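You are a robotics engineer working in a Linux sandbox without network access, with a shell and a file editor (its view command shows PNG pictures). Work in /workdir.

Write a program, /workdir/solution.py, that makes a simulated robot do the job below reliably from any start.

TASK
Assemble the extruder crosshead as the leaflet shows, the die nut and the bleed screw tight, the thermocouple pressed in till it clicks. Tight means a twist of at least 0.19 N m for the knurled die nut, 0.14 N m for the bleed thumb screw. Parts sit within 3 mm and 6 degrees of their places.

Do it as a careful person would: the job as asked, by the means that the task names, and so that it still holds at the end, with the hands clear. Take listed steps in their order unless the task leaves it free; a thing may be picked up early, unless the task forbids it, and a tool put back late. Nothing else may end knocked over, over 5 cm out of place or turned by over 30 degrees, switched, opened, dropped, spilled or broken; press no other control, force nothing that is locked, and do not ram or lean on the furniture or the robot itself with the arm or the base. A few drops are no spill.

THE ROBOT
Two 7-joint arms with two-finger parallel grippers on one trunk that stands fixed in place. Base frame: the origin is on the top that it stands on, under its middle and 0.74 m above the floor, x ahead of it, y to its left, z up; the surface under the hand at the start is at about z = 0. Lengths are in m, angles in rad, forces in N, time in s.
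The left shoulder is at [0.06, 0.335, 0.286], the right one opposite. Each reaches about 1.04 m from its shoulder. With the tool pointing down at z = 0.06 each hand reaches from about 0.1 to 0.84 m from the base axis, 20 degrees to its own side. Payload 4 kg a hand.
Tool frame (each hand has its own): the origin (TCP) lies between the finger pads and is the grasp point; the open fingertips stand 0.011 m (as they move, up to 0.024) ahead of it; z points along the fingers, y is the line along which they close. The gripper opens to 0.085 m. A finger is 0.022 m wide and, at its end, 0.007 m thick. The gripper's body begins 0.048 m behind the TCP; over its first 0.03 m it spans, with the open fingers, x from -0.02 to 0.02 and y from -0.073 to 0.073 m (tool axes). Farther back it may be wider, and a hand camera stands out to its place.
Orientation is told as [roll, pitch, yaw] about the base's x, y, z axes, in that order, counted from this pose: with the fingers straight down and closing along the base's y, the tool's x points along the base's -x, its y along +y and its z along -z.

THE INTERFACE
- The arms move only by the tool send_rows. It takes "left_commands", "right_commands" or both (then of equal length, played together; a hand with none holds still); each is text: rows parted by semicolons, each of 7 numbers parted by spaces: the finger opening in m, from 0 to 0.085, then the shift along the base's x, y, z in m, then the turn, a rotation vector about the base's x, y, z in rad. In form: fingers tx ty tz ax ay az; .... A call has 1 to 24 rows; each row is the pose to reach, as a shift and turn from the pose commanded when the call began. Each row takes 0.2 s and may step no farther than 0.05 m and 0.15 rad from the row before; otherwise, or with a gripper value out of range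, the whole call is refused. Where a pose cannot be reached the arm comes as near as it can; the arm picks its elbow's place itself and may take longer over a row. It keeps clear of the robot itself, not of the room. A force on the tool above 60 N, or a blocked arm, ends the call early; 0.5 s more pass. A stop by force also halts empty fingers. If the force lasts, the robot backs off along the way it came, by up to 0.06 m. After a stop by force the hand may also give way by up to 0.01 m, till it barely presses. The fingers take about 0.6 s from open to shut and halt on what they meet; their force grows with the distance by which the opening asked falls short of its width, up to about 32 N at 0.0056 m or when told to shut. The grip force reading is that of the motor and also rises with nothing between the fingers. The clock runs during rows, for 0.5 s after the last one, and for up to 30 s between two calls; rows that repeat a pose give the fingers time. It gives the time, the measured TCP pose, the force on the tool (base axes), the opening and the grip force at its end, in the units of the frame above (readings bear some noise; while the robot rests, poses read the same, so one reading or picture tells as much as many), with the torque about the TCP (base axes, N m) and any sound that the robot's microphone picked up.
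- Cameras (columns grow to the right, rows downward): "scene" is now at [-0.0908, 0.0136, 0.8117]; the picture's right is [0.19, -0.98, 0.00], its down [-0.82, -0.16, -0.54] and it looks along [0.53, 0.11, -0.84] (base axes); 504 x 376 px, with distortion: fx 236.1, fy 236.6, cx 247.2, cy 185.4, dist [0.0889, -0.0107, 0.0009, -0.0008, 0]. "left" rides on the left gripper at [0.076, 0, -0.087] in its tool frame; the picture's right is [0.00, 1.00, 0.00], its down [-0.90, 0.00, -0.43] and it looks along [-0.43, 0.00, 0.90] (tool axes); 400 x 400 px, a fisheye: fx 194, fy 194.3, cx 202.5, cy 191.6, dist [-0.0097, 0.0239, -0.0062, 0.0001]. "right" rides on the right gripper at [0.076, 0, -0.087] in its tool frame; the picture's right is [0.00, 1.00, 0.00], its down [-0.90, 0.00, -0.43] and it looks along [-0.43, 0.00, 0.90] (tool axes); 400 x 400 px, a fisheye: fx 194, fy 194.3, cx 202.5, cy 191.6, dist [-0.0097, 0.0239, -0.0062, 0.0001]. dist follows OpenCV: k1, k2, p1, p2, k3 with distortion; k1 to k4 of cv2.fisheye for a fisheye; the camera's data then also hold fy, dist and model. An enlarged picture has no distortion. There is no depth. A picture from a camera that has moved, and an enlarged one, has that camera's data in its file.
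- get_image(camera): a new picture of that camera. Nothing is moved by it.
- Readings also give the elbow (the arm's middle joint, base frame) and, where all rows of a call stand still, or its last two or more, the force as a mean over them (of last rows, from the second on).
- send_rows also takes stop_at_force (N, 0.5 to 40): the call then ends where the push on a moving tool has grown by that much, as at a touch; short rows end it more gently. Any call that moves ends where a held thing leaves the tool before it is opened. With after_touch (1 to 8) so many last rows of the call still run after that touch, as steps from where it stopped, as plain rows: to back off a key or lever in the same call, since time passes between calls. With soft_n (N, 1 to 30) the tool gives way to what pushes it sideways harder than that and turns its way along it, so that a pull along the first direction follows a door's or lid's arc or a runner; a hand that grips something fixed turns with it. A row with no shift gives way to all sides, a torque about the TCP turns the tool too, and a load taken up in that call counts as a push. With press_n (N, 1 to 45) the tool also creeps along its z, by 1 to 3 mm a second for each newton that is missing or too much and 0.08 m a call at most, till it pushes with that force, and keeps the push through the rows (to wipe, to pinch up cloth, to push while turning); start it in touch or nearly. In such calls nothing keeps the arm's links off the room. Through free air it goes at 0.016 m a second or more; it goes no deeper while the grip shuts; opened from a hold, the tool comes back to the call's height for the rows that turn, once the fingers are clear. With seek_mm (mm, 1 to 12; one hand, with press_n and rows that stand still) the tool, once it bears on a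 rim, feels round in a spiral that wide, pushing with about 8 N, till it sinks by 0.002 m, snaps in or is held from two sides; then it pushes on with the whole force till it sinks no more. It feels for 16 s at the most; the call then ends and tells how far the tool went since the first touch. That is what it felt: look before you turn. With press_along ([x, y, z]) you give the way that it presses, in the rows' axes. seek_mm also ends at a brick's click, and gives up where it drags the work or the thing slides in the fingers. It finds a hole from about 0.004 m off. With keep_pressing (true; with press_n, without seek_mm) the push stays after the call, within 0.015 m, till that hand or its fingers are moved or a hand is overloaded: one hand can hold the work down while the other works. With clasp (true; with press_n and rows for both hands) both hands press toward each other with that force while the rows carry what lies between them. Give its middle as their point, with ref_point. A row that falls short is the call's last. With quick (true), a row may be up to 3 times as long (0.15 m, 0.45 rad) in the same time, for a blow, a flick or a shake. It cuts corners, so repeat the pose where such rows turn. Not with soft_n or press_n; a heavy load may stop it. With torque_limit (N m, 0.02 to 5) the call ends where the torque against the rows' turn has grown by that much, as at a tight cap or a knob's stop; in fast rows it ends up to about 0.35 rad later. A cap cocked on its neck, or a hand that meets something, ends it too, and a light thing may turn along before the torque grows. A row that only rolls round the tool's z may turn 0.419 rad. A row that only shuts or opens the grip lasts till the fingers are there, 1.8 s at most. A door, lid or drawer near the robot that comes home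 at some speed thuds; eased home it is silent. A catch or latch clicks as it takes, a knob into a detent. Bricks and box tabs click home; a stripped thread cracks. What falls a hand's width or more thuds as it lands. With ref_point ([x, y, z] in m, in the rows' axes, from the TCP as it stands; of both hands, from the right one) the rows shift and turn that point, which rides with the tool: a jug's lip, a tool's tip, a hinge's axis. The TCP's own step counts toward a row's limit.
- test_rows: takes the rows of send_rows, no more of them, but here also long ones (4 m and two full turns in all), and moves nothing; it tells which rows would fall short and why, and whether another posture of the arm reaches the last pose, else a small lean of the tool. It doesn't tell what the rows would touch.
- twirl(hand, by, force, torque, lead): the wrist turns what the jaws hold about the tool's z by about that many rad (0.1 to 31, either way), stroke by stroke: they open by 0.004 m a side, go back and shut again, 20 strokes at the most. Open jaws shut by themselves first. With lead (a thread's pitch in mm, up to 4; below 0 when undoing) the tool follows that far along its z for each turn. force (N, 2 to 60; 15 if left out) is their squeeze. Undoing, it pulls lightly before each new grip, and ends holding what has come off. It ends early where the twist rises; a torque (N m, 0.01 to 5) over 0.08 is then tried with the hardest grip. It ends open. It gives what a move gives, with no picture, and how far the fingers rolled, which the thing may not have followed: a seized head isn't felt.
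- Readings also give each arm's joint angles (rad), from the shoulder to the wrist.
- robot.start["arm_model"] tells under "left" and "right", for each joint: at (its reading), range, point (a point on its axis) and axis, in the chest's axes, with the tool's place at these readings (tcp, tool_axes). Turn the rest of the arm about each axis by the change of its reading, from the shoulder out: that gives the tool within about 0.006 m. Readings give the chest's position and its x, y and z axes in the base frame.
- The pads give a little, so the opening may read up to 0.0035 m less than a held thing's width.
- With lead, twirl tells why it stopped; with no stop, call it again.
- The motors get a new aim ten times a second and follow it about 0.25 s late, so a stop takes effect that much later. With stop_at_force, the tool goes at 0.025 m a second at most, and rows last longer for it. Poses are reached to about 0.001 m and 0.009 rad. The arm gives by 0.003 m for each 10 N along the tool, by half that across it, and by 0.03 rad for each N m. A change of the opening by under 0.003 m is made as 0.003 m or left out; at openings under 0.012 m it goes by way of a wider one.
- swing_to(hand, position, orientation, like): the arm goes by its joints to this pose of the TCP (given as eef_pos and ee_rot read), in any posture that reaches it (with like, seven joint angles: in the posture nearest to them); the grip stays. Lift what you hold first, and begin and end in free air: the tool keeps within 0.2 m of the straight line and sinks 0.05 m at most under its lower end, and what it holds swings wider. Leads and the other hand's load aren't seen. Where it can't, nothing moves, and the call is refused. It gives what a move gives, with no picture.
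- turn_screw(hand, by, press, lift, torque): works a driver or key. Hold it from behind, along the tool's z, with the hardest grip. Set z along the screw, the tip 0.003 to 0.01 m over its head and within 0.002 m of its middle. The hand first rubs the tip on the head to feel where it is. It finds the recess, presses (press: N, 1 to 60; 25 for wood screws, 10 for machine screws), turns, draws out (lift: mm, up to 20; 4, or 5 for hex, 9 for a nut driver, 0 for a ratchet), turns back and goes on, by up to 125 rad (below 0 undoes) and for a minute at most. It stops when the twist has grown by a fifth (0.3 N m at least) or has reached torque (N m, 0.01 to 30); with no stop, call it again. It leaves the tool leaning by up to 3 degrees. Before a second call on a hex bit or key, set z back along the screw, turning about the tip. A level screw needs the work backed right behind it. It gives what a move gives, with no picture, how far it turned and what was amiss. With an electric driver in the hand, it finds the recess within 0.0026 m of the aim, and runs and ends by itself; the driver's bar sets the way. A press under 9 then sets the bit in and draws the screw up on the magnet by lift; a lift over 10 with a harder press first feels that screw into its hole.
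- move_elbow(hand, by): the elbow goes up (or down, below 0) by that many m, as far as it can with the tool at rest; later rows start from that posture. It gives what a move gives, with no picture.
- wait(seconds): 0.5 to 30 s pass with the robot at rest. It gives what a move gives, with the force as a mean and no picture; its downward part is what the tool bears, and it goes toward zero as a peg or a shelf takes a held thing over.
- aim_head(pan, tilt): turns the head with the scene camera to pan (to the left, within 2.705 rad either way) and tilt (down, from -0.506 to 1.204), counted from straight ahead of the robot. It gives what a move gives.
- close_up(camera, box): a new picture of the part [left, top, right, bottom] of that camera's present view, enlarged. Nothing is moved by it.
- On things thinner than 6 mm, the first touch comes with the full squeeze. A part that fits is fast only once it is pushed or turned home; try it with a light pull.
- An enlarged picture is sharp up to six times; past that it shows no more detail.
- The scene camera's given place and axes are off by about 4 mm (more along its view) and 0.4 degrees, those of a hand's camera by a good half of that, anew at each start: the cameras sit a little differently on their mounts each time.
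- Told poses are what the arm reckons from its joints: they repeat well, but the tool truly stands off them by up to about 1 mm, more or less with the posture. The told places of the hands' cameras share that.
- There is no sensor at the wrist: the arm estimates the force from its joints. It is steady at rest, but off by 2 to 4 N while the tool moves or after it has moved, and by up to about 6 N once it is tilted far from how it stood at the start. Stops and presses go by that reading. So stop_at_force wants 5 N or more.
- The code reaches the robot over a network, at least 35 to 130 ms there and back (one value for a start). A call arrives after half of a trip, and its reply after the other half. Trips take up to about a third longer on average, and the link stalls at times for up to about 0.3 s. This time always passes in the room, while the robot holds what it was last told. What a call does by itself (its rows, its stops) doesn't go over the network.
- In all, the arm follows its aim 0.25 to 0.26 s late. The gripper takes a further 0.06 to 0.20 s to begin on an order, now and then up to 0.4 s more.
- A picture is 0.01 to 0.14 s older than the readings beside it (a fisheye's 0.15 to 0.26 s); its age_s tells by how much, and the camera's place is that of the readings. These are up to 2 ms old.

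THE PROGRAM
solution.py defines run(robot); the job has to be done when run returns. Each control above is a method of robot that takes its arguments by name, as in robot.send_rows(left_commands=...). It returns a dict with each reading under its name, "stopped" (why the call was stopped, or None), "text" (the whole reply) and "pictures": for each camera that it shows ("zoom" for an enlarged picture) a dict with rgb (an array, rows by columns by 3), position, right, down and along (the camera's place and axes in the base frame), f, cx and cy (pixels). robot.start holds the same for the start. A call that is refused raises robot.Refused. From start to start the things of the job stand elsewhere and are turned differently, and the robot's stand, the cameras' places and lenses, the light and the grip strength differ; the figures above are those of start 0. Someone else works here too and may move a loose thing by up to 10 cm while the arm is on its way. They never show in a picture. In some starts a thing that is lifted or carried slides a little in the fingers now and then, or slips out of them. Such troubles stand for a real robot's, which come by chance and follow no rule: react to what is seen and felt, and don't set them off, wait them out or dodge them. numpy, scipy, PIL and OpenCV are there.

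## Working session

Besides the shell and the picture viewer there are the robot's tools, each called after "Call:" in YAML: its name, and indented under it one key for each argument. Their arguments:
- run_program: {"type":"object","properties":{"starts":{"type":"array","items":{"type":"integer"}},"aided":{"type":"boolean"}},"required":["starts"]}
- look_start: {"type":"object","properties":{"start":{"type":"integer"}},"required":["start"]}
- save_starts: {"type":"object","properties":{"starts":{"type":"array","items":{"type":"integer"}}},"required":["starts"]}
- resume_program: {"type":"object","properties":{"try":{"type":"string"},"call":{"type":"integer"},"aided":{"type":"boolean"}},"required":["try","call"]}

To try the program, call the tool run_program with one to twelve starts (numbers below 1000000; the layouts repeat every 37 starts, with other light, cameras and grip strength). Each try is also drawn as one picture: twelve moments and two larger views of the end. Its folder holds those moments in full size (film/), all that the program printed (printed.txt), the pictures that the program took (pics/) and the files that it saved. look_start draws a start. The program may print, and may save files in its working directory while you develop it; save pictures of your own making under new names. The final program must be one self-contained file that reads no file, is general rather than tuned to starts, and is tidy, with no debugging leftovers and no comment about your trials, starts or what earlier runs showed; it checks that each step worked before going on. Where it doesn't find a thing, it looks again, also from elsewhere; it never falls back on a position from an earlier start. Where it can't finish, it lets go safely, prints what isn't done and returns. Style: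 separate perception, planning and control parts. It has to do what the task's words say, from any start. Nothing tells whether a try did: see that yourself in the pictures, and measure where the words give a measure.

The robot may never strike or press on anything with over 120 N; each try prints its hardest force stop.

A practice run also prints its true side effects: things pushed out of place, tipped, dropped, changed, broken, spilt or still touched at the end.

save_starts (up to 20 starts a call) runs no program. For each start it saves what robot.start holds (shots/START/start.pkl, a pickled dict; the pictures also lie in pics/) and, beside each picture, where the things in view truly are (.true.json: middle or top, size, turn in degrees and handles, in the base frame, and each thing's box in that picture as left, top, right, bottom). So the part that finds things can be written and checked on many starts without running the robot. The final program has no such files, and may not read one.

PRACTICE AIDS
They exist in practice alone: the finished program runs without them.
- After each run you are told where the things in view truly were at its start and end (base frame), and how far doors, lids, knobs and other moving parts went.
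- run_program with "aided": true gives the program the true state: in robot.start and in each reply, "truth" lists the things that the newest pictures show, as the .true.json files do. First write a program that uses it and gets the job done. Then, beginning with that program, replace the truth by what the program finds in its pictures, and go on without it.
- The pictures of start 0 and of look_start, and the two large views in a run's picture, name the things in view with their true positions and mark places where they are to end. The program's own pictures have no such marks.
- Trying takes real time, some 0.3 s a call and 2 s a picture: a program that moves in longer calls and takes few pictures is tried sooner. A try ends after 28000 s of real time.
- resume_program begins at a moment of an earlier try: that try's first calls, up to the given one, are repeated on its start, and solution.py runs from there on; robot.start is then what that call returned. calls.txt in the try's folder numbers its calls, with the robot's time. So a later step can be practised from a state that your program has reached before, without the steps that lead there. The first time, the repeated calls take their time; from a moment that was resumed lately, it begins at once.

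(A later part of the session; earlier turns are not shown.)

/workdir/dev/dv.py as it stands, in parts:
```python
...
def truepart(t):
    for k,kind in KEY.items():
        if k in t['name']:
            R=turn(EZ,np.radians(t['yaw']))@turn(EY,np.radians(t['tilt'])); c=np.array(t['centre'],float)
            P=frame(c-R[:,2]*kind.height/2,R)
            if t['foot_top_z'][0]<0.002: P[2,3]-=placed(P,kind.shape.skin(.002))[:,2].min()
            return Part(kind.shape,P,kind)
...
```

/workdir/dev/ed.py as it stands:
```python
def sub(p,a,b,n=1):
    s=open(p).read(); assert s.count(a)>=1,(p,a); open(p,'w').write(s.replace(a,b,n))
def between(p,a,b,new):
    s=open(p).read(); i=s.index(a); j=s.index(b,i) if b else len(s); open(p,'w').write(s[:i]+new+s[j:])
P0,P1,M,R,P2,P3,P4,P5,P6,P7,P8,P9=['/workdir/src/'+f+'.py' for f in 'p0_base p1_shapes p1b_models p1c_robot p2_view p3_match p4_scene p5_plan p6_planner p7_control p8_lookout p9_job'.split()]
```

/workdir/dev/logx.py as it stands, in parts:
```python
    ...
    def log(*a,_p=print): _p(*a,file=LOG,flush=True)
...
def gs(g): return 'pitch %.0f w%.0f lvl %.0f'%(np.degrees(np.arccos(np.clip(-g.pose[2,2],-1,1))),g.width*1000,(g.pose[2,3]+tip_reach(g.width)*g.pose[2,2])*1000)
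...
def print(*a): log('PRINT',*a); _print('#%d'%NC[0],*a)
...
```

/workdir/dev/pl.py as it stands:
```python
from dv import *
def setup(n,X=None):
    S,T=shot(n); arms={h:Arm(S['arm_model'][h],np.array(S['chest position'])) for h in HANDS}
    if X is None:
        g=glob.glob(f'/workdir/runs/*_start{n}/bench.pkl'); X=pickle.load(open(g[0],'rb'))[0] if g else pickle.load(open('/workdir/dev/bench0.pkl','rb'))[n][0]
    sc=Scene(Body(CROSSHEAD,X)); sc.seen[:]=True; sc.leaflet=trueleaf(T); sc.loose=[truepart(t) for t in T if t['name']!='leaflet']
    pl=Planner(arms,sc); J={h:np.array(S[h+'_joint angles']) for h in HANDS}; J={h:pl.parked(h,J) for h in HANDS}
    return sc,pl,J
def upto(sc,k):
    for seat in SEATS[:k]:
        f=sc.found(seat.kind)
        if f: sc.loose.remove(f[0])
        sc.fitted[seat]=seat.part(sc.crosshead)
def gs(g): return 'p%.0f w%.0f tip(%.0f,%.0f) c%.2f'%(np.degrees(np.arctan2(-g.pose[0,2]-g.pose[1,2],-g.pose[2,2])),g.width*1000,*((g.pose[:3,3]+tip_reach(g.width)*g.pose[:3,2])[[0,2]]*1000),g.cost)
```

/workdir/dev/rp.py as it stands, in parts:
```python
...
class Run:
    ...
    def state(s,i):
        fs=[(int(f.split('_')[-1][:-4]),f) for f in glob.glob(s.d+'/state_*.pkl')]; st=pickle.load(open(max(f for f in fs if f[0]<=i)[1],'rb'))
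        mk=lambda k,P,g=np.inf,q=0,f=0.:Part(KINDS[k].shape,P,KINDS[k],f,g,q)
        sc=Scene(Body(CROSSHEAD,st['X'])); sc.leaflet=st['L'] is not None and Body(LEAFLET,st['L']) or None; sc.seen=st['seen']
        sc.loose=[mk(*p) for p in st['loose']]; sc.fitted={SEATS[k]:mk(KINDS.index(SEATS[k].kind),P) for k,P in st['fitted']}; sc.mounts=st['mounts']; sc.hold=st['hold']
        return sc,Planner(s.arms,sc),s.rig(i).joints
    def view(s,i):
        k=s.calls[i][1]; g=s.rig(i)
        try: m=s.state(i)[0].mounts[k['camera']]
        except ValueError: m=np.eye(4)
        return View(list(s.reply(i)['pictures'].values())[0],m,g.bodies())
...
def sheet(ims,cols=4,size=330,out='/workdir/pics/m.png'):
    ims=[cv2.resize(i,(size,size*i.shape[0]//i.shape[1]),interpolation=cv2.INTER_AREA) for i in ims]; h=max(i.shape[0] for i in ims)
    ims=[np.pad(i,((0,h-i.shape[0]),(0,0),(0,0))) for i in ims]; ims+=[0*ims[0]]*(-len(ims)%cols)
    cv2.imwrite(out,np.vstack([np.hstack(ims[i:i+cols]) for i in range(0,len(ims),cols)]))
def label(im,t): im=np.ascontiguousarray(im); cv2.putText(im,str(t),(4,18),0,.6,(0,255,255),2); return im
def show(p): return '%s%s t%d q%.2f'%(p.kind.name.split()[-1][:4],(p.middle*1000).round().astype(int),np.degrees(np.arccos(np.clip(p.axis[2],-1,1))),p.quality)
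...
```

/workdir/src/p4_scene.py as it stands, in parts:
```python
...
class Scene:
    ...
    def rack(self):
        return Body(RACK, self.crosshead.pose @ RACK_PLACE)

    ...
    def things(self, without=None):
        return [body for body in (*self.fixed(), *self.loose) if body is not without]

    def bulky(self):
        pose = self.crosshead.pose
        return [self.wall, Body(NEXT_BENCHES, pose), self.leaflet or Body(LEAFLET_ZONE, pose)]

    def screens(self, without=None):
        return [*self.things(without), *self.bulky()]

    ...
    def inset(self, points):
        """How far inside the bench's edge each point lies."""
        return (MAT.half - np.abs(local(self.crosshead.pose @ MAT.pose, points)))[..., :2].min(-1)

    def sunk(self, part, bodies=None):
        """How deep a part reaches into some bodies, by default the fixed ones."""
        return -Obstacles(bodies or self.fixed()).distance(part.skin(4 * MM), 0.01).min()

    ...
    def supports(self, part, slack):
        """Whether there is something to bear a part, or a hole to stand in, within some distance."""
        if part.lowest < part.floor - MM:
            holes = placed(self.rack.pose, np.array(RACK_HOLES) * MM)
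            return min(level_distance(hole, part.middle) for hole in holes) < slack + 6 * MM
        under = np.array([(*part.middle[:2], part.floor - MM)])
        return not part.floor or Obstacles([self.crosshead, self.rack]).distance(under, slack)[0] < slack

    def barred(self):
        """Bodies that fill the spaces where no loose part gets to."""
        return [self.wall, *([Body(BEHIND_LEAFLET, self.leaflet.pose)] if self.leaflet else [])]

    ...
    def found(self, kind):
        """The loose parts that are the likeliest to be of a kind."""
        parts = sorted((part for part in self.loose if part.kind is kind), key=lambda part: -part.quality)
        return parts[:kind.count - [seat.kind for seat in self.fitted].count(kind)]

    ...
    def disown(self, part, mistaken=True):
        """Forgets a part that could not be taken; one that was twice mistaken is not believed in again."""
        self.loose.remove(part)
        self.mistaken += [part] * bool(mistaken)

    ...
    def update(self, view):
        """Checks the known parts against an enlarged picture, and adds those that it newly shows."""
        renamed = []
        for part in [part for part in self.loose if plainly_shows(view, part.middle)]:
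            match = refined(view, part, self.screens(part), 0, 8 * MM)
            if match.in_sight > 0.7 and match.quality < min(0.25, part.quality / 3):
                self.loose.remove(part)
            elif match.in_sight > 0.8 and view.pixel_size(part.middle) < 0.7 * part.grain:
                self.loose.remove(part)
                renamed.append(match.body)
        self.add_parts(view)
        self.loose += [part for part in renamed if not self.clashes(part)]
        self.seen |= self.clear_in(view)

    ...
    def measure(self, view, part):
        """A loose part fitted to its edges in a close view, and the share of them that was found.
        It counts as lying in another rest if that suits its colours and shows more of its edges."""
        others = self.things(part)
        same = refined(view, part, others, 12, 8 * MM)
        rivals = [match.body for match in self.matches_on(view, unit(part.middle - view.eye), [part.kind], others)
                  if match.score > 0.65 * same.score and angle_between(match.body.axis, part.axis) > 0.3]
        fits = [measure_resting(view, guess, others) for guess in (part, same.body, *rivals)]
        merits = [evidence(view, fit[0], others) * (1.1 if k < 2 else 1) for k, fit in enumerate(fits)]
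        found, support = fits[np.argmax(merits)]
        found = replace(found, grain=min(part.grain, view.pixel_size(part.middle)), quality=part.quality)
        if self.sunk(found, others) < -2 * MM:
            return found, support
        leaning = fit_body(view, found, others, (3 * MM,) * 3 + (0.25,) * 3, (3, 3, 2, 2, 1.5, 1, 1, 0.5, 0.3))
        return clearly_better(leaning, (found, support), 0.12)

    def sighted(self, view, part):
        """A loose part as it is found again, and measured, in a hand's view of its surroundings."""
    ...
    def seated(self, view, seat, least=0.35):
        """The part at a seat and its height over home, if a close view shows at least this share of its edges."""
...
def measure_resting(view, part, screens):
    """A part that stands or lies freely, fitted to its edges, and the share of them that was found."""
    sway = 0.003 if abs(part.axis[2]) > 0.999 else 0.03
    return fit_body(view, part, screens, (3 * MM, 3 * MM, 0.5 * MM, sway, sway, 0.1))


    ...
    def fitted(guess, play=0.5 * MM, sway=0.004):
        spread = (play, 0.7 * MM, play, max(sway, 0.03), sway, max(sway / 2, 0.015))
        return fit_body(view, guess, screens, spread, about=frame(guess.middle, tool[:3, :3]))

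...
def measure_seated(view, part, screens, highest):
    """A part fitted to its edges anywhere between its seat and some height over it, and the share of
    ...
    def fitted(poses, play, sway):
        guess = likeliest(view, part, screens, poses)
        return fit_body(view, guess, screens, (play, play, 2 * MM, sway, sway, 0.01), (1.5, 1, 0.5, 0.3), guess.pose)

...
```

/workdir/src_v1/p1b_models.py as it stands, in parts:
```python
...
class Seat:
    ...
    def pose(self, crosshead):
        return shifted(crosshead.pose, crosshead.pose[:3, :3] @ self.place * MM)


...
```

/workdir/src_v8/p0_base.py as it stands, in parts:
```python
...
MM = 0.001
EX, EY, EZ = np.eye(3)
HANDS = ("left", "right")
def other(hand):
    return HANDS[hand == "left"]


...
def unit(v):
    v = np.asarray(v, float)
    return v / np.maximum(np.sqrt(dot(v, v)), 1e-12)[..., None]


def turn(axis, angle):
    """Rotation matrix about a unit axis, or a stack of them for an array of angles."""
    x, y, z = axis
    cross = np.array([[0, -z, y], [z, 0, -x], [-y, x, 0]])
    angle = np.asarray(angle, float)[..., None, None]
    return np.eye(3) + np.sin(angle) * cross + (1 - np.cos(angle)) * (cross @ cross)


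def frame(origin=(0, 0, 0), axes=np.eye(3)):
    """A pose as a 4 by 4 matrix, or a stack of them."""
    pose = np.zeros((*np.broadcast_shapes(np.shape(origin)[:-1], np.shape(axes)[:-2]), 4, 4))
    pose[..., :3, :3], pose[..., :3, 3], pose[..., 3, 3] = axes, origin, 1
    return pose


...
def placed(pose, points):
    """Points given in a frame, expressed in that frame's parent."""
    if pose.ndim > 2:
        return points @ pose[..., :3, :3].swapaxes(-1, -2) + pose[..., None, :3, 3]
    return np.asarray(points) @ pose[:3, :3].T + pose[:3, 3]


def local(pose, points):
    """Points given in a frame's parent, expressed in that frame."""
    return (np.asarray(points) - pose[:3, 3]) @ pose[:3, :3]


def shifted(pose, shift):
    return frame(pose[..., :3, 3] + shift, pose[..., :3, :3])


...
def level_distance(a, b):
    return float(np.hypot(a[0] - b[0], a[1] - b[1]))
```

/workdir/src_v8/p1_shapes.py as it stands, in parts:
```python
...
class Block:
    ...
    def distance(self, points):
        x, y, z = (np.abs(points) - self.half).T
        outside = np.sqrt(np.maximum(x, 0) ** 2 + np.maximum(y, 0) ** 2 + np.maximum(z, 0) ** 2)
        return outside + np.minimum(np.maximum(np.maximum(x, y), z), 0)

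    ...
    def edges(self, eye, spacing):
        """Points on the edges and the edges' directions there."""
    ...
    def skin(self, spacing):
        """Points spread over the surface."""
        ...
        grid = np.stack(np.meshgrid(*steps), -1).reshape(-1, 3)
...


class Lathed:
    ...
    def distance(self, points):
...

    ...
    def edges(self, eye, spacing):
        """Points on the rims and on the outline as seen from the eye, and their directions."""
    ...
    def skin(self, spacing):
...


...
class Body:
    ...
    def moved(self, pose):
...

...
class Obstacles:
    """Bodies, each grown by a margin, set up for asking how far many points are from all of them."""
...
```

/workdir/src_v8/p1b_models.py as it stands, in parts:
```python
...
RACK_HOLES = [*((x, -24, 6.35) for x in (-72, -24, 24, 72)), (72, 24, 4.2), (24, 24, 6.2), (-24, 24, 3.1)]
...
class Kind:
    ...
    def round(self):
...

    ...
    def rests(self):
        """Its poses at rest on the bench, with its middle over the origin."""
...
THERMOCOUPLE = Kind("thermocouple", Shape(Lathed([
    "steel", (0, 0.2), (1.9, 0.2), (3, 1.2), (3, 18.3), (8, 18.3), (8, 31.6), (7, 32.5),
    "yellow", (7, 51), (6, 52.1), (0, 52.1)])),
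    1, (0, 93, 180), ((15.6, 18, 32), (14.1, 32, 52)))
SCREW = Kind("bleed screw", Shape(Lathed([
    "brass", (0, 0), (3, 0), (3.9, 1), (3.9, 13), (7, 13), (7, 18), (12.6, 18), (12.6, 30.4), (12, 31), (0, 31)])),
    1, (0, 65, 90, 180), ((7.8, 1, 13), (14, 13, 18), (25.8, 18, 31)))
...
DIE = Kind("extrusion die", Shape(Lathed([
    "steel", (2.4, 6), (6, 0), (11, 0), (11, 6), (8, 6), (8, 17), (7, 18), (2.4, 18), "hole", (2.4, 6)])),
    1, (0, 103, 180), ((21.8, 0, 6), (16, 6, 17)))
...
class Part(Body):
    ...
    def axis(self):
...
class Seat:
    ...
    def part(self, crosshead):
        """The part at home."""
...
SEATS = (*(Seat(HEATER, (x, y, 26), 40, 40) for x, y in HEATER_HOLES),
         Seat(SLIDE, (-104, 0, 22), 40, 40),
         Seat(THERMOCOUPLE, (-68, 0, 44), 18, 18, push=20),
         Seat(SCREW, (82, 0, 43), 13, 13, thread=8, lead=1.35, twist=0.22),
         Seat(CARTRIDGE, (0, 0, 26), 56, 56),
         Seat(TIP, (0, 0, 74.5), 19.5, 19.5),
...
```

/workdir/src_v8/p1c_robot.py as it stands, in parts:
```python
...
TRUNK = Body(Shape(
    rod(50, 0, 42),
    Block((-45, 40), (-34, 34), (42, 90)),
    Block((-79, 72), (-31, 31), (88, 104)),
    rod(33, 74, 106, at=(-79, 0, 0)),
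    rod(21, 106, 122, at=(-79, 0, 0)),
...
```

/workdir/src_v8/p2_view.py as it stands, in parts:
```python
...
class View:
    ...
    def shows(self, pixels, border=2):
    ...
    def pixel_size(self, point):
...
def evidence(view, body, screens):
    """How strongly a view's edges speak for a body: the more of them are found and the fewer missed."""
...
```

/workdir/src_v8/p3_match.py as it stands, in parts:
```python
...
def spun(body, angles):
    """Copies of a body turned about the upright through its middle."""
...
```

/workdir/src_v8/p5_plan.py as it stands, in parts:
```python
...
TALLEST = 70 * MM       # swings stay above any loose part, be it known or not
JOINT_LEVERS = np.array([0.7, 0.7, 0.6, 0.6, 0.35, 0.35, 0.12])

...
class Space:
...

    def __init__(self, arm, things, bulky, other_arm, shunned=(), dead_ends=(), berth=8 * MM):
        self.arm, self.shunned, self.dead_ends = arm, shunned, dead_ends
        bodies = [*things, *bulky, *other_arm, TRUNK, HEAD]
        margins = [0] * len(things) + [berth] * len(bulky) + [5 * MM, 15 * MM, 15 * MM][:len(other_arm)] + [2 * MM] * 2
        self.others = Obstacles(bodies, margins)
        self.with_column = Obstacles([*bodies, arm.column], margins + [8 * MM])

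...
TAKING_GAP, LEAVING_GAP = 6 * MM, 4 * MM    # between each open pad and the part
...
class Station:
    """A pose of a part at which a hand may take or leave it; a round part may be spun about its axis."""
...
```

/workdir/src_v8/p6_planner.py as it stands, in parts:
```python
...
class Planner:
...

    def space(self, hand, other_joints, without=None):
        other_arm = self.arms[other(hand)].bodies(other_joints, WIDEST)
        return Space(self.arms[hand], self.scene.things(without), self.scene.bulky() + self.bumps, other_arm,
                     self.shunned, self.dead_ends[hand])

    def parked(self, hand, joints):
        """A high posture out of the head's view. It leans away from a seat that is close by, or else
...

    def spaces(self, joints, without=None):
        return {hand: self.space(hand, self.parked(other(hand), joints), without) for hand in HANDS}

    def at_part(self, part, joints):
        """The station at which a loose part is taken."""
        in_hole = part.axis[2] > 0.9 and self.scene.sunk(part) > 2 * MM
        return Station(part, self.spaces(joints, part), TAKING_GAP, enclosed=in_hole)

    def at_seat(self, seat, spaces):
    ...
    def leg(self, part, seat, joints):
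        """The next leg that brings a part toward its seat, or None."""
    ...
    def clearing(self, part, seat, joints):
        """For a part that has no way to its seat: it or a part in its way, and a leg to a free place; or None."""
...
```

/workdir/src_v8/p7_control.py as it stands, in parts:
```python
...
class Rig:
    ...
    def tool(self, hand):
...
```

```bash
cd /workdir/dev; export OMP_NUM_THREADS=1 OPENBLAS_NUM_THREADS=1; sed -n 44,100p ../src/p4_scene.py; cat > e3.py <<'E'
from ed import *
sub(P4,'''                self.loose.remove(part)
            elif match.in_sight > 0.8''','''                if view.pixel_size(part.middle) > MM or measure_resting(view, part, self.screens(part))[1] < 0.8:
                    self.loose.remove(part)
            elif match.in_sight > 0.8''')
sub(P5,"JOINT_LEVERS =","BERTH = 8 * MM          # given to the wall and the leaflet besides\nJOINT_LEVERS =")
sub(P5,"dead_ends=(), berth=8 * MM)","dead_ends=(), berth=BERTH)")
sub(P6,"def space(self, hand, other_joints, without=None):","def space(self, hand, other_joints, without=None, berth=BERTH):")
sub(P6,"self.shunned, self.dead_ends[hand])","self.shunned, self.dead_ends[hand], berth)")
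sub(P6,'''    def spaces(self, joints, without=None):
        return {hand: self.space(hand, self.parked(other(hand), joints), without) for hand in HANDS}
''','''    def spaces(self, joints, without=None, berth=BERTH):
        return {hand: self.space(hand, self.parked(other(hand), joints), without, berth) for hand in HANDS}
''')
sub(P6,'''        """The station at which a loose part is taken."""
        in_hole = part.axis[2] > 0.9 and self.scene.sunk(part) > 2 * MM
        return Station(part, self.spaces(joints, part), TAKING_GAP, enclosed=in_hole)
''','''        """The station at which a loose part is taken. The hand may come as near the leaflet as the part lies."""
        in_hole = part.axis[2] > 0.9 and self.scene.sunk(part) > 2 * MM
        berth = np.clip(-self.scene.sunk(part, self.scene.bulky()), 0, BERTH)
        return Station(part, self.spaces(joints, part, berth), TAKING_GAP, enclosed=in_hole)
''')
E
python3 e3.py; python3 - <<'E'
from rp import *
r=Run('018_start66'); seat=SEATS[10]
sc,pl,J=r.state(376); sc.fitted.pop(seat,None)
best,h=sc.seated(r.view(385),seat,.4)
for i in (388,401,414,427):
    sc.loose=[q for q in sc.loose if q.kind is not DIE]+[best]; v=r.view(i)
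    try: p=sc.sighted(v,best); print(i,show(p), pl.leg(p,seat,J) is not None, v.pixel_size(p.middle))
    except Trouble as e: print(i,e)
r=Run('018_start43'); sc,pl,J=r.state(249); sc.update(r.view(249)); p=sc.found(THERMOCOUPLE)[0]
print(-sc.sunk(p,sc.bulky())); print(pl.leg(p,SEATS[5],J)); c=pl.clearing(p,SEATS[5],J); print(c and (gs(c[1].grip),c[1].grip.rough,c[1].cost,c[1].hand))
E
```

```text
    shift = settle(view, bodies[0], [], 0, 2 * MM, 0.03).body.middle - bodies[0].middle
    x, _ = fit_edges(lambda x: [(view, nudged(view.told, x), body) for body in bodies], [4 * MM] * 3 + [0.007] * 3,
                     reaches=(4, 3, 2, 1), start=np.r_[-shift @ view.told[:3, :3], 0, 0, 0])
    return nudged(np.eye(4), x)


class Scene:
    """The bench with all that has been found on it, and the cells of it that were seen."""

    def __init__(self, crosshead):
        self.crosshead, self.leaflet, self.loose, self.fitted = crosshead, None, [], {}
        self.mistaken = []  # the parts that were not there when a hand came for them
        self.cells = ground(np.arange(-0.61, 0.62, 0.02), np.arange(-0.32, 0.47, 0.02), 0).reshape(-1, 3)
        self.seen, self.levels = np.zeros(len(self.cells), bool), LOW_LEVELS

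    @property
    def rack(self):
        return Body(RACK, self.crosshead.pose @ RACK_PLACE)

    @property
    def wall(self):
        return Body(WALL, self.crosshead.pose)

    def fixed(self):
        return [self.crosshead, self.rack, *self.fitted.values()]

    def things(self, without=None):
        return [body for body in (*self.fixed(), *self.loose) if body is not without]

    def bulky(self):
        pose = self.crosshead.pose
        return [self.wall, Body(NEXT_BENCHES, pose), self.leaflet or Body(LEAFLET_ZONE, pose)]

    def screens(self, without=None):
        return [*self.things(without), *self.bulky()]

    def places(self):
        return placed(self.crosshead.pose, self.cells)

    def remoteness(self):
        """How far each cell is from the crosshead, counted in half widths of the bench's working area."""
        return np.hypot(self.cells[:, 0] / 0.5, self.cells[:, 1] / 0.28)

    def inset(self, points):
        """How far inside the bench's edge each point lies."""
        return (MAT.half - np.abs(local(self.crosshead.pose @ MAT.pose, points)))[..., :2].min(-1)

    def sunk(self, part, bodies=None):
        """How deep a part reaches into some bodies, by default the fixed ones."""
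        return -Obstacles(bodies or self.fixed()).distance(part.skin(4 * MM), 0.01).min()

    def clashes(self, part):
        """Whether a part takes up the place of a known one."""
        return any(np.linalg.norm(known.middle - part.middle) < 0.01 or self.sunk(part, [known]) > 3 * MM
                   for known in self.loose if level_distance(known.middle, part.middle) < 0.09)

    def supports(self, part, slack):
388 the extrusion die is no longer where it was
401 the extrusion die is no longer where it was
414 the extrusion die is no longer where it was
427 the extrusion die is no longer where it was
0.0024323688558071524
None
('p-95 w52 tip(3,26) c2.72', True, np.float64(4.202088725791434), 'left')
```

```bash
cd /workdir/dev; export OMP_NUM_THREADS=1 OPENBLAS_NUM_THREADS=1; python3 - <<'E'
from rp import *
r=Run('018_start66'); seat=SEATS[10]
sc,pl,J=r.state(376); sc.fitted.pop(seat,None)
best,h=sc.seated(r.view(385),seat,.4); print(best.grain)
for i in (388,401,414,427):
    v=r.view(i); print(v.pixel_size(best.middle), v.rgb.shape, measure_resting(v,best,sc.screens(best))[1])
print([ (i,round(r.view(i).pixel_size(sc.crosshead.middle)*1000,2)) for i,c in enumerate(r.calls[:60]) if c[0]=='close_up' and c[1]['camera']=='scene'])
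E
```

```text
0.0004273698545298248
0.0011769845139597958 (400, 400, 3) 0.9436619718309859
0.0011239872175294076 (400, 400, 3) 0.9538461538461539
0.001165952825214031 (400, 400, 3) 0.9516129032258065
0.0011137400044280476 (400, 400, 3) 0.9696969696969697
[(30, np.float64(1.35)), (34, np.float64(0.97)), (35, np.float64(0.88)), (36, np.float64(0.9)), (37, np.float64(0.87)), (38, np.float64(0.95)), (39, np.float64(0.96)), (40, np.float64(0.78)), (41, np.float64(0.74)), (42, np.float64(1.01)), (43, np.float64(0.77)), (44, np.float64(0.7)), (45, np.float64(0.81)), (46, np.float64(0.7)), (47, np.float64(0.85)), (48, np.float64(0.68)), (49, np.float64(0.68)), (50, np.float64(0.68)), (51, np.float64(0.67))]
```

```bash
cd /workdir/dev; export OMP_NUM_THREADS=1 OPENBLAS_NUM_THREADS=1; cat > e4.py <<'E'
from ed import *
sub(P4,"if view.pixel_size(part.middle) > MM or measure_resting","if part.lowest < 0.03 or measure_resting")
sub(P4,'''        """Checks the known parts against an enlarged picture, and adds those that it newly shows."""''',
'''        """Checks the known parts against an enlarged picture, and adds those that it newly shows.
        Up on the crosshead, where colours mislead, a part is also recognised by its edges."""''')
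E
python3 e4.py; python3 - <<'E'
from rp import *
r=Run('018_start66'); seat=SEATS[10]
sc,pl,J=r.state(376); sc.fitted.pop(seat,None)
best,h=sc.seated(r.view(385),seat,.4)
for i in (388,401,414,427):
    sc.loose=[q for q in sc.loose if q.kind is not DIE]+[best]; v=r.view(i)
    try: p=sc.sighted(v,best); l=pl.leg(p,seat,J); print(i,show(p), gs(l.grip), l.cost, l.pick.way)
    except Trouble as e: print(i,e)
E
cat > t110.py <<'E'
from rp import *
# a part that has rolled against something: is there a way?  t110.py SEED COUNT what...
from collections import Counter
rng=np.random.default_rng(int(sys.argv[1])); C=Counter()
def ls(l): return l and '%s %s %s lean %.0f cost %.1f'%(l.hand[0],gs(l.grip),'ROUGH' if l.grip.rough else '',np.degrees(np.arccos(min(1,-l.pick.tool[2,2]))),l.cost)
def case(rng,what):
    while 1:
        n=int(rng.integers(37)); sc,pl,J=setup(n); k=int(rng.integers(len(SEATS))); upto(sc,k); seat=SEATS[k]; f=sc.found(seat.kind)
        if not f: continue
        sc.loose.remove(f[0]); rests=seat.kind.rests(); K=seat.kind
        body={'leaf':[sc.leaflet],'wall':[sc.wall],'trunk':[TRUNK],'col':pl.stands[1:],'x':[sc.crosshead],'rack':[sc.rack],'free':None}[what]
        for _ in range(300):
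            rest=rests[rng.integers(len(rests))]; at=sc.crosshead.pose[:3,3]+np.r_[rng.normal(0,.2,2),0]; lying=abs(rest[2,2])<.9
            p=Part(K.shape,frame(at,turn(EZ,rng.uniform(0,6.3)))@rest,K,quality=1.); allb=sc.things()+sc.bulky()+pl.stands+sc.barred()
            if sc.sunk(p,allb)>0 or sc.inset(at)<.04: continue
            if not body: sc.loose.append(p); return n,sc,pl,J,p,seat
            O=Obstacles(body); d=lambda p:O.distance(p.skin(4*MM),1.).min()
            if d(p)>.25: continue
            for _ in range(3):
                g=np.array([d(p.moved(shifted(p.pose,e*MM)))-d(p) for e in (EX,EY)]+[0]); 
                if not g.any(): break
                g=unit(g); p=p.moved(shifted(p.pose,-g*(d(p)-.0007)))
            if lying and rng.uniform()<.6:
                ang=np.arctan2(g[1],g[0])+rng.choice([-1,1])*np.pi/2-np.arctan2(p.axis[1],p.axis[0]); p=spun(p,[ang])[0]
                for _ in range(3): p=p.moved(shifted(p.pose,-g*(d(p)-.0007)))
            if -.002<sc.sunk(p,allb)<.0005 and sc.inset(p.middle)>.04 and d(p)<.002: sc.loose.append(p); return n,sc,pl,J,p,seat
if __name__=='__main__':
  for what in sys.argv[3:]:
    for it in range(int(sys.argv[2])):
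        n,sc,pl,J,p,seat=case(np.random.default_rng([int(sys.argv[1]),it]),what); t=time.process_time(); leg=pl.leg(p,seat,J); res='leg'
        if not leg:
            c=pl.clearing(p,seat,J); res='none' if not c else 'self' if c[0] is p else 'other'
            if res!='self': print(what,it,n,res,show(p),'X',(local(sc.crosshead.pose,p.middle)*1000).round(),(p.axis@sc.crosshead.pose[:3,:3]).round(1),c and ls(c[1]),'%.1fs'%(time.process_time()-t),flush=True)
        C[what,res]+=1
  print(sorted(C.items()))
E
time timeout 560 python3 t110.py 1 20 leaf trunk col x rack
```

```text
388 die[249 -60 121] t19 q0.96 p-15 w16 tip(2,10) c1.35 2.840823609868396 [0. 0. 1.]
401 die[249 -59 121] t19 q0.96 p-15 w16 tip(2,10) c1.35 2.8570717557327088 [0. 0. 1.]
414 die[249 -60 121] t19 q0.96 p-15 w16 tip(2,10) c1.35 2.844984742786397 [0. 0. 1.]
427 die[249 -59 121] t19 q0.96 p-15 w16 tip(2,10) c1.35 2.850920057720759 [0. 0. 1.]
trunk 5 30 other ther[ 53 -25  26] t180 q1.00 X [  68. -194.   26.] [-0. -0. -1.] l p-0 w30 tip(0,50) c0.00  lean 0 cost 1.4 0.6s
col 5 30 other ther[ 106 -297   26] t180 q1.00 X [ 340. -141.   26.] [-0. -0. -1.] l p-0 w36 tip(0,4) c1.10  lean 0 cost 2.9 1.4s
col 9 10 none tip[ 74 275  20] t0 q1.00 X [-333. -172.   20.] [0. 0. 1.] None 4.1s
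col 10 7 none die[ 114 -305    9] t0 q1.00 X [428. 358.   9.] [0. 0. 1.] None 1.0s
col 11 33 none heat[115 314  33] t0 q1.00 X [  87. -240.   33.] [0. 0. 1.] None 9.8s
col 12 32 none tip[104 365  20] t0 q1.00 X [  65. -278.   20.] [0. 0. 1.] None 3.8s
col 17 27 other tip[ 111 -355   20] t0 q1.00 X [ 294. -141.   20.] [0. 0. 1.] l p-15 w36 tip(2,4) c1.05  lean 15 cost 4.0 2.1s
[(('col', 'leg'), 7), (('col', 'none'), 4), (('col', 'other'), 2), (('col', 'self'), 7), (('leaf', 'leg'), 16), (('leaf', 'self'), 4), (('rack', 'leg'), 17), (('rack', 'self'), 3), (('trunk', 'leg'), 10), (('trunk', 'other'), 1), (('trunk', 'self'), 9), (('x', 'leg'), 19), (('x', 'self'), 1)]
real	5m55.152s
user	5m51.974s
sys	0m3.067s
```

```bash
cd /workdir; grep -v "so far" runs/018_start55/log.txt | awk '/===== bleed/,/#236 /' | grep -v "^      |" | cut -c1-190 | sed 's/ q \[.*//'; cd dev; python3 - <<'E'
from rp import *
r=Run('018_start55'); last=None
for i in range(180,236):
    t=[ (t['centre'],t['yaw'],t['tilt'],t['foot_top_z']) for t in r.calls[i][2].get('truth',[]) if 'screw' in t['name']]
    if t and t!=last: print(i,t); last=t
ids=[i for i in range(180,232) if r.calls[i][0]=='close_up']; print(ids)
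sheet([label((255*(r.view(i).rgb[...,::-1]/255)**.7).astype(np.uint8),i) for i in ids],4,330)
E
```

```text
===== bleed screw #179 cpu 63s mem 206MB
    leg 2.3s scre[218 349  21] t0 q1.80 right pitch 15 w26 lvl 25 lean 15 cost 3.4 to seat
  #180 346.2 swing_to l  [544.2 -90.9 322.2] w22.3 F [ 0.4 -2.5 -0.5]
  #181 349.0 swing_to l  [670.8  26.9 580.5] w22.3 F [ 2.5 -4.5 -1.1]
  #182 354.0 swing_to l  [309.9 539.  609.8] w22.3 F [-0.1 -1.   1.3]
  #183 357.4 swing_to r  [ 592.5 -144.5  453.1] w85.1 F [-1.7  0.4 -0.1]
  #184 360.6 swing_to r  [220.6 346.5 154.1] w85.1 F [-2.1  0.3  0.3]
  #185 362.1 send_rows r  [220.9 346.5 154.1] w38.4 F [-1.5  0.5  0. ]
  #186 close_up {'camera': 'right', 'box': [71, 12, 335, 276]}
    update 1.7s - [] + []
    measure 0.3s scre[220 349  22] t8 q1.80 [0.3 0.7 0.2]/[ 5.5  6.2 -0. ] sup 1.00
  #187 365.5 swing_to r  [237.1 332.3 152.5] w38.4 F [-1.5  1.2  1.5]
  #188 366.9 send_rows r  [236.8 333.5 151.8] w38.4 F [-1.9  1.3  1.9]
  #189 368.6 send_rows r  [231.3 338.4  98.3] w38.4 F [-0.3  1.9  1.4]
  #190 close_up {'camera': 'right', 'box': [159, 126, 248, 214]}
    measure 0.7s scre[231 348  36] t90 q1.80 [24.2  2.5 33.2]/[ 128.     0.4 -114.1] sup 0.30
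  #191 371.2 send_rows r  [237.4 332.7 152.6] w38.4 F [-1.1  0.9  1.4]
PRINT Fitting the bleed screw: the bleed screw lies otherwise than it seemed.
    leg 6.1s scre[231 348  36] t90 q1.80 right pitch 90 w26 lvl 24 lean 1 cost 2.2 to scre[370 100  10] t65 q0.00
  #192 379.7 swing_to r  [221.7 347.4 157. ] w38.4 F [-2.4  1.3  2. ]
  #193 381.1 send_rows r  [221.6 346.4 155.2] w38.4 F [-1.6  1.6  0.9]
  #194 close_up {'camera': 'right', 'box': [69, 32, 336, 299]}
    update 3.6s - [] + []
    measure 0.3s scre[225 349  40] t6 q1.80 [11.9 -1.7 22.2]/[-131.5   -7.   116.5] sup 0.95
PRINT Fitting the bleed screw: the bleed screw lies otherwise than it seemed from afar.
    leg 0.7s scre[225 349  40] t6 q1.80 right pitch 15 w26 lvl 19 lean 11 cost 2.5 to seat
  #195 388.6 swing_to r  [225.2 345.9 166.5] w38.4 F [-0.5  1.2  0.5]
  #196 390.0 send_rows r  [225.9 347.  166.6] w38.4 F [-1.9  2.   0.7]
  #197 close_up {'camera': 'right', 'box': [84, 61, 335, 312]}
    update 0.6s - [] + []
    measure 0.4s scre[223 350  40] t6 q1.80 [-2.6  1.5 -0.3]/[-0.3 -0.1  0.3] sup 0.98
  #198 392.6 send_rows r  [222.3 347.8 167.4] w38.4 F [-1.9  0.4  1.6]
  #199 394.2 send_rows r  [223.3 347.8 111.4] w38.4 F [-1.5  1.3  0.6]
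  #200 close_up {'camera': 'right', 'box': [163, 158, 249, 244]}
    measure 0.8s scre[223 351  40] t6 q1.80 [ 0.5  0.9 -0. ]/[-0.6  0.3  0.6] sup 0.68
  #201 397.5 send_rows r {'stop_at_force': 10} [223.5 349.   67.1] w38.4 F [-3.  -0.4  1. ]
  #202 399.1 send_rows r  [223.3 348.8  67.7] w0.0 F [-1.8  0.5  2.5]
  #203 400.6 send_rows r  [223.3 348.9  66.7] w38.0 F [-0.8  0.3  0.8]
  #204 402.8 send_rows r  [223.8 349.  167.2] w38.0 F [-1.4 -0.2 -0.6]
PRINT Fitting the bleed screw: the fingers shut to 0.0 mm on the bleed screw.
  #205 405.6 swing_to r  [221.6 335.  210.6] w38.0 F [-1.8  1.9  0. ]
  #206 407.0 send_rows r  [220.9 334.8 211.1] w85.1 F [-1.5  2.3 -0.3]
  #207 close_up {'camera': 'right', 'box': [87, 73, 320, 307]}
    update 2.8s - [] + ['scre[220 351  39] t0 q2.30']
    measure 0.5s scre[220 350  40] t0 q2.30 [ 0.1 -0.6  0. ]/[ 0. -0. -0.] sup 1.00
    leg 1.4s scre[220 350  40] t0 q2.30 right pitch 15 w26 lvl 19 lean 15 cost 2.3 to seat
  #208 412.9 swing_to r  [219.2 346.2 165.2] w85.1 F [-1.5  0.1  1.3]
  #209 414.3 send_rows r  [219.6 346.2 166.8] w38.4 F [-0.7  1.4  1.3]
  #210 close_up {'camera': 'right', 'box': [79, 69, 326, 317]}
    update 0.6s - [] + []
    measure 0.3s scre[221 352  39] t0 q2.30 [ 0.4  1.3 -0. ]/[-0.  0.  0.] sup 0.98
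  #211 416.8 send_rows r  [219.4 347.2 166.7] w38.4 F [-0.9  0.8  0.7]
  #212 418.4 send_rows r  [219.3 348.1 111.2] w38.4 F [-3.5  0.2 -0.4]
  #213 close_up {'camera': 'right', 'box': [162, 161, 247, 247]}
    measure 0.8s scre[221 353  39] t0 q2.30 [ 0.6  1.9 -0.2]/[ 0. -0.  0.] sup 0.63
  #214 421.7 send_rows r {'stop_at_force': 10} [220.4 348.7  65.9] w38.4 F [-2.1  1.3  2.5]
  #215 423.5 send_rows r  [219.9 349.8  68.3] w0.0 F [-1.3  1.   3.2]
  #216 424.9 send_rows r  [220.3 349.1  65.7] w38.0 F [-1.8  0.9  0.1]
  #217 427.2 send_rows r  [220.5 349.5 166.3] w38.0 F [-0.7  1.1  0.9]
PRINT Fitting the bleed screw: the fingers shut to 0.0 mm on the bleed screw.
  #218 429.9 swing_to r  [223.  335.5 210.8] w38.0 F [-1.2  1.   0. ]
  #219 431.3 send_rows r  [222.8 335.3 210.1] w85.1 F [-1.3  0.7  0.9]
  #220 close_up {'camera': 'right', 'box': [86, 73, 320, 307]}
    update 1.8s - [] + ['scre[224 348  22] t0 q2.06']
    measure 0.3s scre[225 349  22] t0 q2.06 [0.5 0.8 0. ]/[-0.  0. -0.] sup 0.79
    leg 0.7s scre[225 349  22] t0 q2.06 right pitch 15 w26 lvl 25 lean 15 cost 2.6 to seat
  #221 435.4 swing_to r  [225.7 344.9 153.9] w85.1 F [-0.4  0.4  1.6]
  #222 436.9 send_rows r  [226.  344.6 154.5] w37.5 F [-1.6  0.   1.2]
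  #223 close_up {'camera': 'right', 'box': [82, 70, 324, 313]}
    update 0.5s - [] + []
    measure 0.6s scre[226 348  22] t0 q2.06 [ 0.8 -0.8  0. ]/[-0.  0. -0.] sup 0.81
  #224 439.5 send_rows r  [226.  344.6 154.4] w37.5 F [-1.5 -0.1  1.1]
  #225 441.1 send_rows r  [227.6 344.5  99.1] w37.5 F [-1.5  0.3  1.6]
  #226 close_up {'camera': 'right', 'box': [161, 161, 244, 244]}
    measure 0.5s scre[226 347  24] t9 q2.06 [ 1.2 -3.9  2.9]/[-9.3 -2.  -0.2] sup 0.68
  #227 444.2 send_rows r {'stop_at_force': 10} [225.1 347.8  57.5] w37.5 F [-1.3  0.5  1.7]
  #228 445.4 send_rows r  [224.6 347.7  57.7] w26.5 F [-2.2  0.3  2.3]
  #229 447.6 send_rows r  [225.1 348.2 153.8] w26.5 F [-2.7  1.4 -0.6]
  #230 close_up {'camera': 'right', 'box': [120, 131, 287, 298]}
    measure_held 0.2s [-0.   1.5 -0.1]/[3.5 0.  0. ] sup 0.69
  #231 453.3 swing_to r  [238.7 132.3 449.2] w26.5 F [-0.1  1.5 -1.1]
  #232 455.9 swing_to r  [253.6 -95.6 147.8] w26.5 F [-2.1  1.4  1.5]
  #233 457.3 send_rows r  [253.7 -95.1 148.3] w26.5 F [-2.1  1.3  1.6]
  #234 close_up {'camera': 'right', 'box': [119, 131, 286, 298]}
    measure_held 0.4s [ 0.3 -0.1  0.2]/[ 0.1 -0.  -0. ] sup 0.66
    measure_crosshead 0.1s [-0.3  0.4  0.2]/[0. 0. 0.]
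  #235 460.8 send_rows r {'stop_at_force': 8} [254.6 -94.3 111.5] w26.5 F [-0.2  0.9 -0.1]
  #236 close_up {'camera': 'right', 'box': [119, 130, 286, 297]}
180 [([0.221, 0.347, 0.025], 145.0, 17, [0.006, 0.045])]
202 [([0.221, 0.347, 0.026], 147.0, 13, [0.007, 0.044])]
203 [([0.221, 0.347, 0.025], 148.0, 18, [0.006, 0.045])]
215 [([0.221, 0.347, 0.025], 147.0, 18, [0.006, 0.045])]
216 [([0.221, 0.347, 0.026], 145.0, 18, [0.006, 0.045])]
228 [([0.221, 0.347, 0.026], 145.0, 19, [0.006, 0.045])]
229 [([0.222, 0.347, 0.122], 145.0, 19, [0.102, 0.141])]
230 [([0.222, 0.347, 0.121], 145.0, 19, [0.101, 0.141])]
231 [([0.245, 0.145, 0.42], -139.0, 23, [0.4, 0.44])]
232 [([0.248, -0.095, 0.116], -154.0, 14, [0.096, 0.135])]
233 [([0.248, -0.095, 0.116], -154.0, 14, [0.097, 0.135])]
235 [([0.249, -0.094, 0.079], -155.0, 14, [0.06, 0.099])]
[186, 190, 194, 197, 200, 207, 210, 213, 220, 223, 226, 230]
```

View /workdir/pics/m.png

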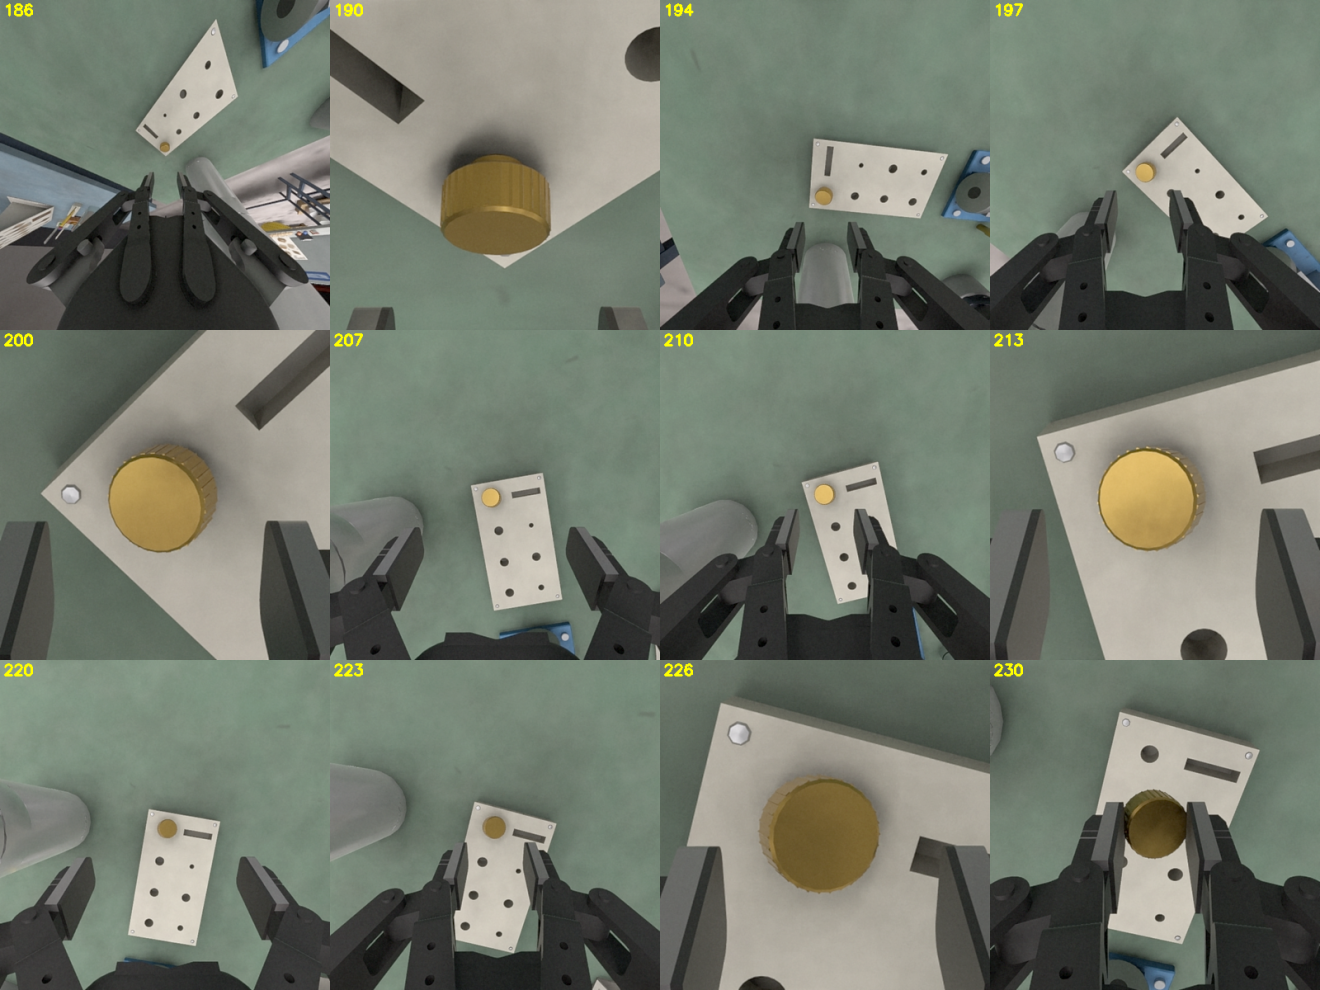

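```bash
cd /workdir/dev; export OMP_NUM_THREADS=1 OPENBLAS_NUM_THREADS=1; cat > t111.py <<'E'
from rp import *
import re
for name,key,K in (('018_start55','screw',SCREW),('014_start28','screw',SCREW),('018_start87','thermo',THERMOCOUPLE),('014_start50','thermo',THERMOCOUPLE)):
    r=Run(name); L=[l for l in open(r.d+'/log.txt') if not l.startswith('      |')]; n=0
    for l in L:
        m=re.match(r'  #(\d+) close_up',l)
        if m: n=int(m.group(1))
        if l.startswith('    measure ') and K.name.split()[-1][:4] in l:
            t=[t for t in r.calls[n][2].get('truth',[]) if key in t['name']]
            if not t or t[0]['foot_top_z'][0]<.003: continue
            try: sc,pl,J=r.state(n)
            except ValueError: continue
            v=r.view(n); T=truepart(t[0])
            if not sc.found(K): sc.update(v)
            p=sc.found(K)[0]; t0=time.process_time(); q,s=sc.measure(v,p)
            print(name,n,'from',show(p),'->',show(q),'sup %.2f'%s,'true',show(T),'err %.1f'%(1000*np.linalg.norm(q.middle-T.middle)),'%.1fs'%(time.process_time()-t0))
E
python3 t111.py; cat > e5.py <<'E'
from ed import *
sub(P4,'''        if part.lowest < part.floor - MM:
            holes = placed(self.rack.pose, np.array(RACK_HOLES) * MM)
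            return min(level_distance(hole, part.middle) for hole in holes) < slack + 6 * MM
''','''        if part.lowest < part.floor - MM:
            return level_distance(self.rack_hole(part), part.middle) < slack + 6 * MM
''')
sub(P4,'''    def supports(self, part, slack):''','''    def rack_hole(self, part):
        """The place on the bench under the rack's hole that is nearest to a part."""
        holes = placed(self.rack.pose, np.array(RACK_HOLES) * (MM, MM, 0))
        return min(holes, key=lambda hole: level_distance(hole, part.middle))

    def supports(self, part, slack):''')
sub(P4,'''        It counts as lying in another rest if that suits its colours and shows more of its edges."""''',
'''        It counts as lying in another rest, or as leaning in a hole, if that shows more of its edges."""''')
sub(P4,'''        fits = [measure_resting(view, guess, others) for guess in (part, same.body, *rivals)]
        merits = [evidence(view, fit[0], others) * (1.1 if k < 2 else 1) for k, fit in enumerate(fits)]
''','''        fits = [measure_resting(view, guess, others) for guess in (part, same.body, *rivals)]
        merits = [evidence(view, fit[0], others) * (1.1 if k < 2 else 1) for k, fit in enumerate(fits)]
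        if part.kind.foot < 6.5 * MM and level_distance(self.rack_hole(part), part.middle) < 0.015:
            in_hole = replace(part, pose=frame(self.rack_hole(part) + 5 * MM * EZ), floor=24 * MM)
            fits.append(measure_seated(view, in_hole, others, 8 * MM, 1))
            merits.append(1.1 * evidence(view, fits[-1][0], others))
''')
E
python3 e5.py; sed -n '/^def measure_seated/,$p' ../src/p4_scene.py
```

```text
018_start55 186 from scre[218 349  21] t0 q1.80 -> scre[220 349  22] t8 q1.80 sup 1.00 true scre[221 347  25] t17 q0.00 err 4.0 0.2s
018_start55 190 from scre[220 349  22] t8 q1.80 -> scre[231 348  36] t90 q1.80 sup 0.30 true scre[221 347  25] t17 q0.00 err 14.9 0.5s
018_start55 194 from scre[231 348  36] t90 q1.80 -> scre[225 349  40] t6 q1.80 sup 0.95 true scre[221 347  25] t17 q0.00 err 15.7 0.4s
018_start55 197 from scre[225 349  40] t6 q1.80 -> scre[223 350  40] t6 q1.80 sup 0.98 true scre[221 347  25] t17 q0.00 err 15.4 0.3s
018_start55 200 from scre[223 350  40] t6 q1.80 -> scre[223 351  40] t6 q1.80 sup 0.68 true scre[221 347  25] t17 q0.00 err 15.7 0.5s
018_start55 207 from scre[220 351  39] t0 q2.30 -> scre[220 350  40] t0 q2.30 sup 1.00 true scre[221 347  25] t18 q0.00 err 14.9 0.3s
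018_start55 210 from scre[220 350  40] t0 q2.30 -> scre[221 352  39] t0 q2.30 sup 0.98 true scre[221 347  25] t18 q0.00 err 15.2 0.3s
018_start55 213 from scre[221 352  39] t0 q2.30 -> scre[221 353  39] t0 q2.30 sup 0.63 true scre[221 347  25] t18 q0.00 err 15.6 0.5s
018_start55 220 from scre[224 348  22] t0 q2.06 -> scre[225 349  22] t0 q2.06 sup 0.79 true scre[221 347  26] t18 q0.00 err 6.2 0.3s
018_start55 223 from scre[225 349  22] t0 q2.06 -> scre[226 348  22] t0 q2.06 sup 0.81 true scre[221 347  26] t18 q0.00 err 6.5 0.4s
018_start55 226 from scre[226 348  22] t0 q2.06 -> scre[226 347  24] t9 q2.06 sup 0.68 true scre[221 347  26] t18 q0.00 err 5.4 0.5s
018_start87 187 from ther[849  83  32] t0 q0.96 -> ther[848  84  32] t0 q0.96 sup 0.83 true ther[850  82  32] t0 q0.00 err 2.7 0.2s
018_start87 190 from ther[848  84  32] t0 q0.96 -> ther[850  84  32] t0 q0.96 sup 0.77 true ther[850  82  32] t0 q0.00 err 1.7 0.3s
014_start50 148 from ther[851  83  31] t0 q1.24 -> ther[850  83  31] t0 q1.24 sup 0.81 true ther[850  82  32] t0 q0.00 err 1.6 0.2s
014_start50 151 from ther[850  83  31] t0 q1.24 -> ther[852  82  31] t0 q1.24 sup 0.70 true ther[850  82  32] t0 q0.00 err 1.9 0.3s
def measure_seated(view, part, screens, highest):
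    """A part fitted to its edges anywhere between its seat and some height over it, and the share of
    them that was found. It counts as standing high, or cocked, only if that fits clearly better."""
    rises = np.arange(0, highest, 0.7 * MM)[:, None] * EZ

    def fitted(poses, play, sway):
        guess = likeliest(view, part, screens, poses)
        return fit_body(view, guess, screens, (play, play, 2 * MM, sway, sway, 0.01), (1.5, 1, 0.5, 0.3), guess.pose)

    home, high = (fitted(shifted(part.pose, shifts), 0.4 * MM, 0.015) for shifts in (rises[:1], rises))
    best = clearly_better(high, home, 0.05)
    if best[1] > 0.8:
        return best
    tilts = (turn((np.cos(way), np.sin(way), 0), angle) @ part.pose[:3, :3]
             for way in np.radians(range(0, 360, 20)) for angle in (0.12, 0.18, 0.24, 0.3))
    cocked = fitted(np.concatenate([frame(part.pose[:3, 3] + rises[::2], axes) for axes in tilts]), 1.5 * MM, 0.05)
    return clearly_better(cocked, best, 0.2) if cocked[1] > 0.6 else best
```

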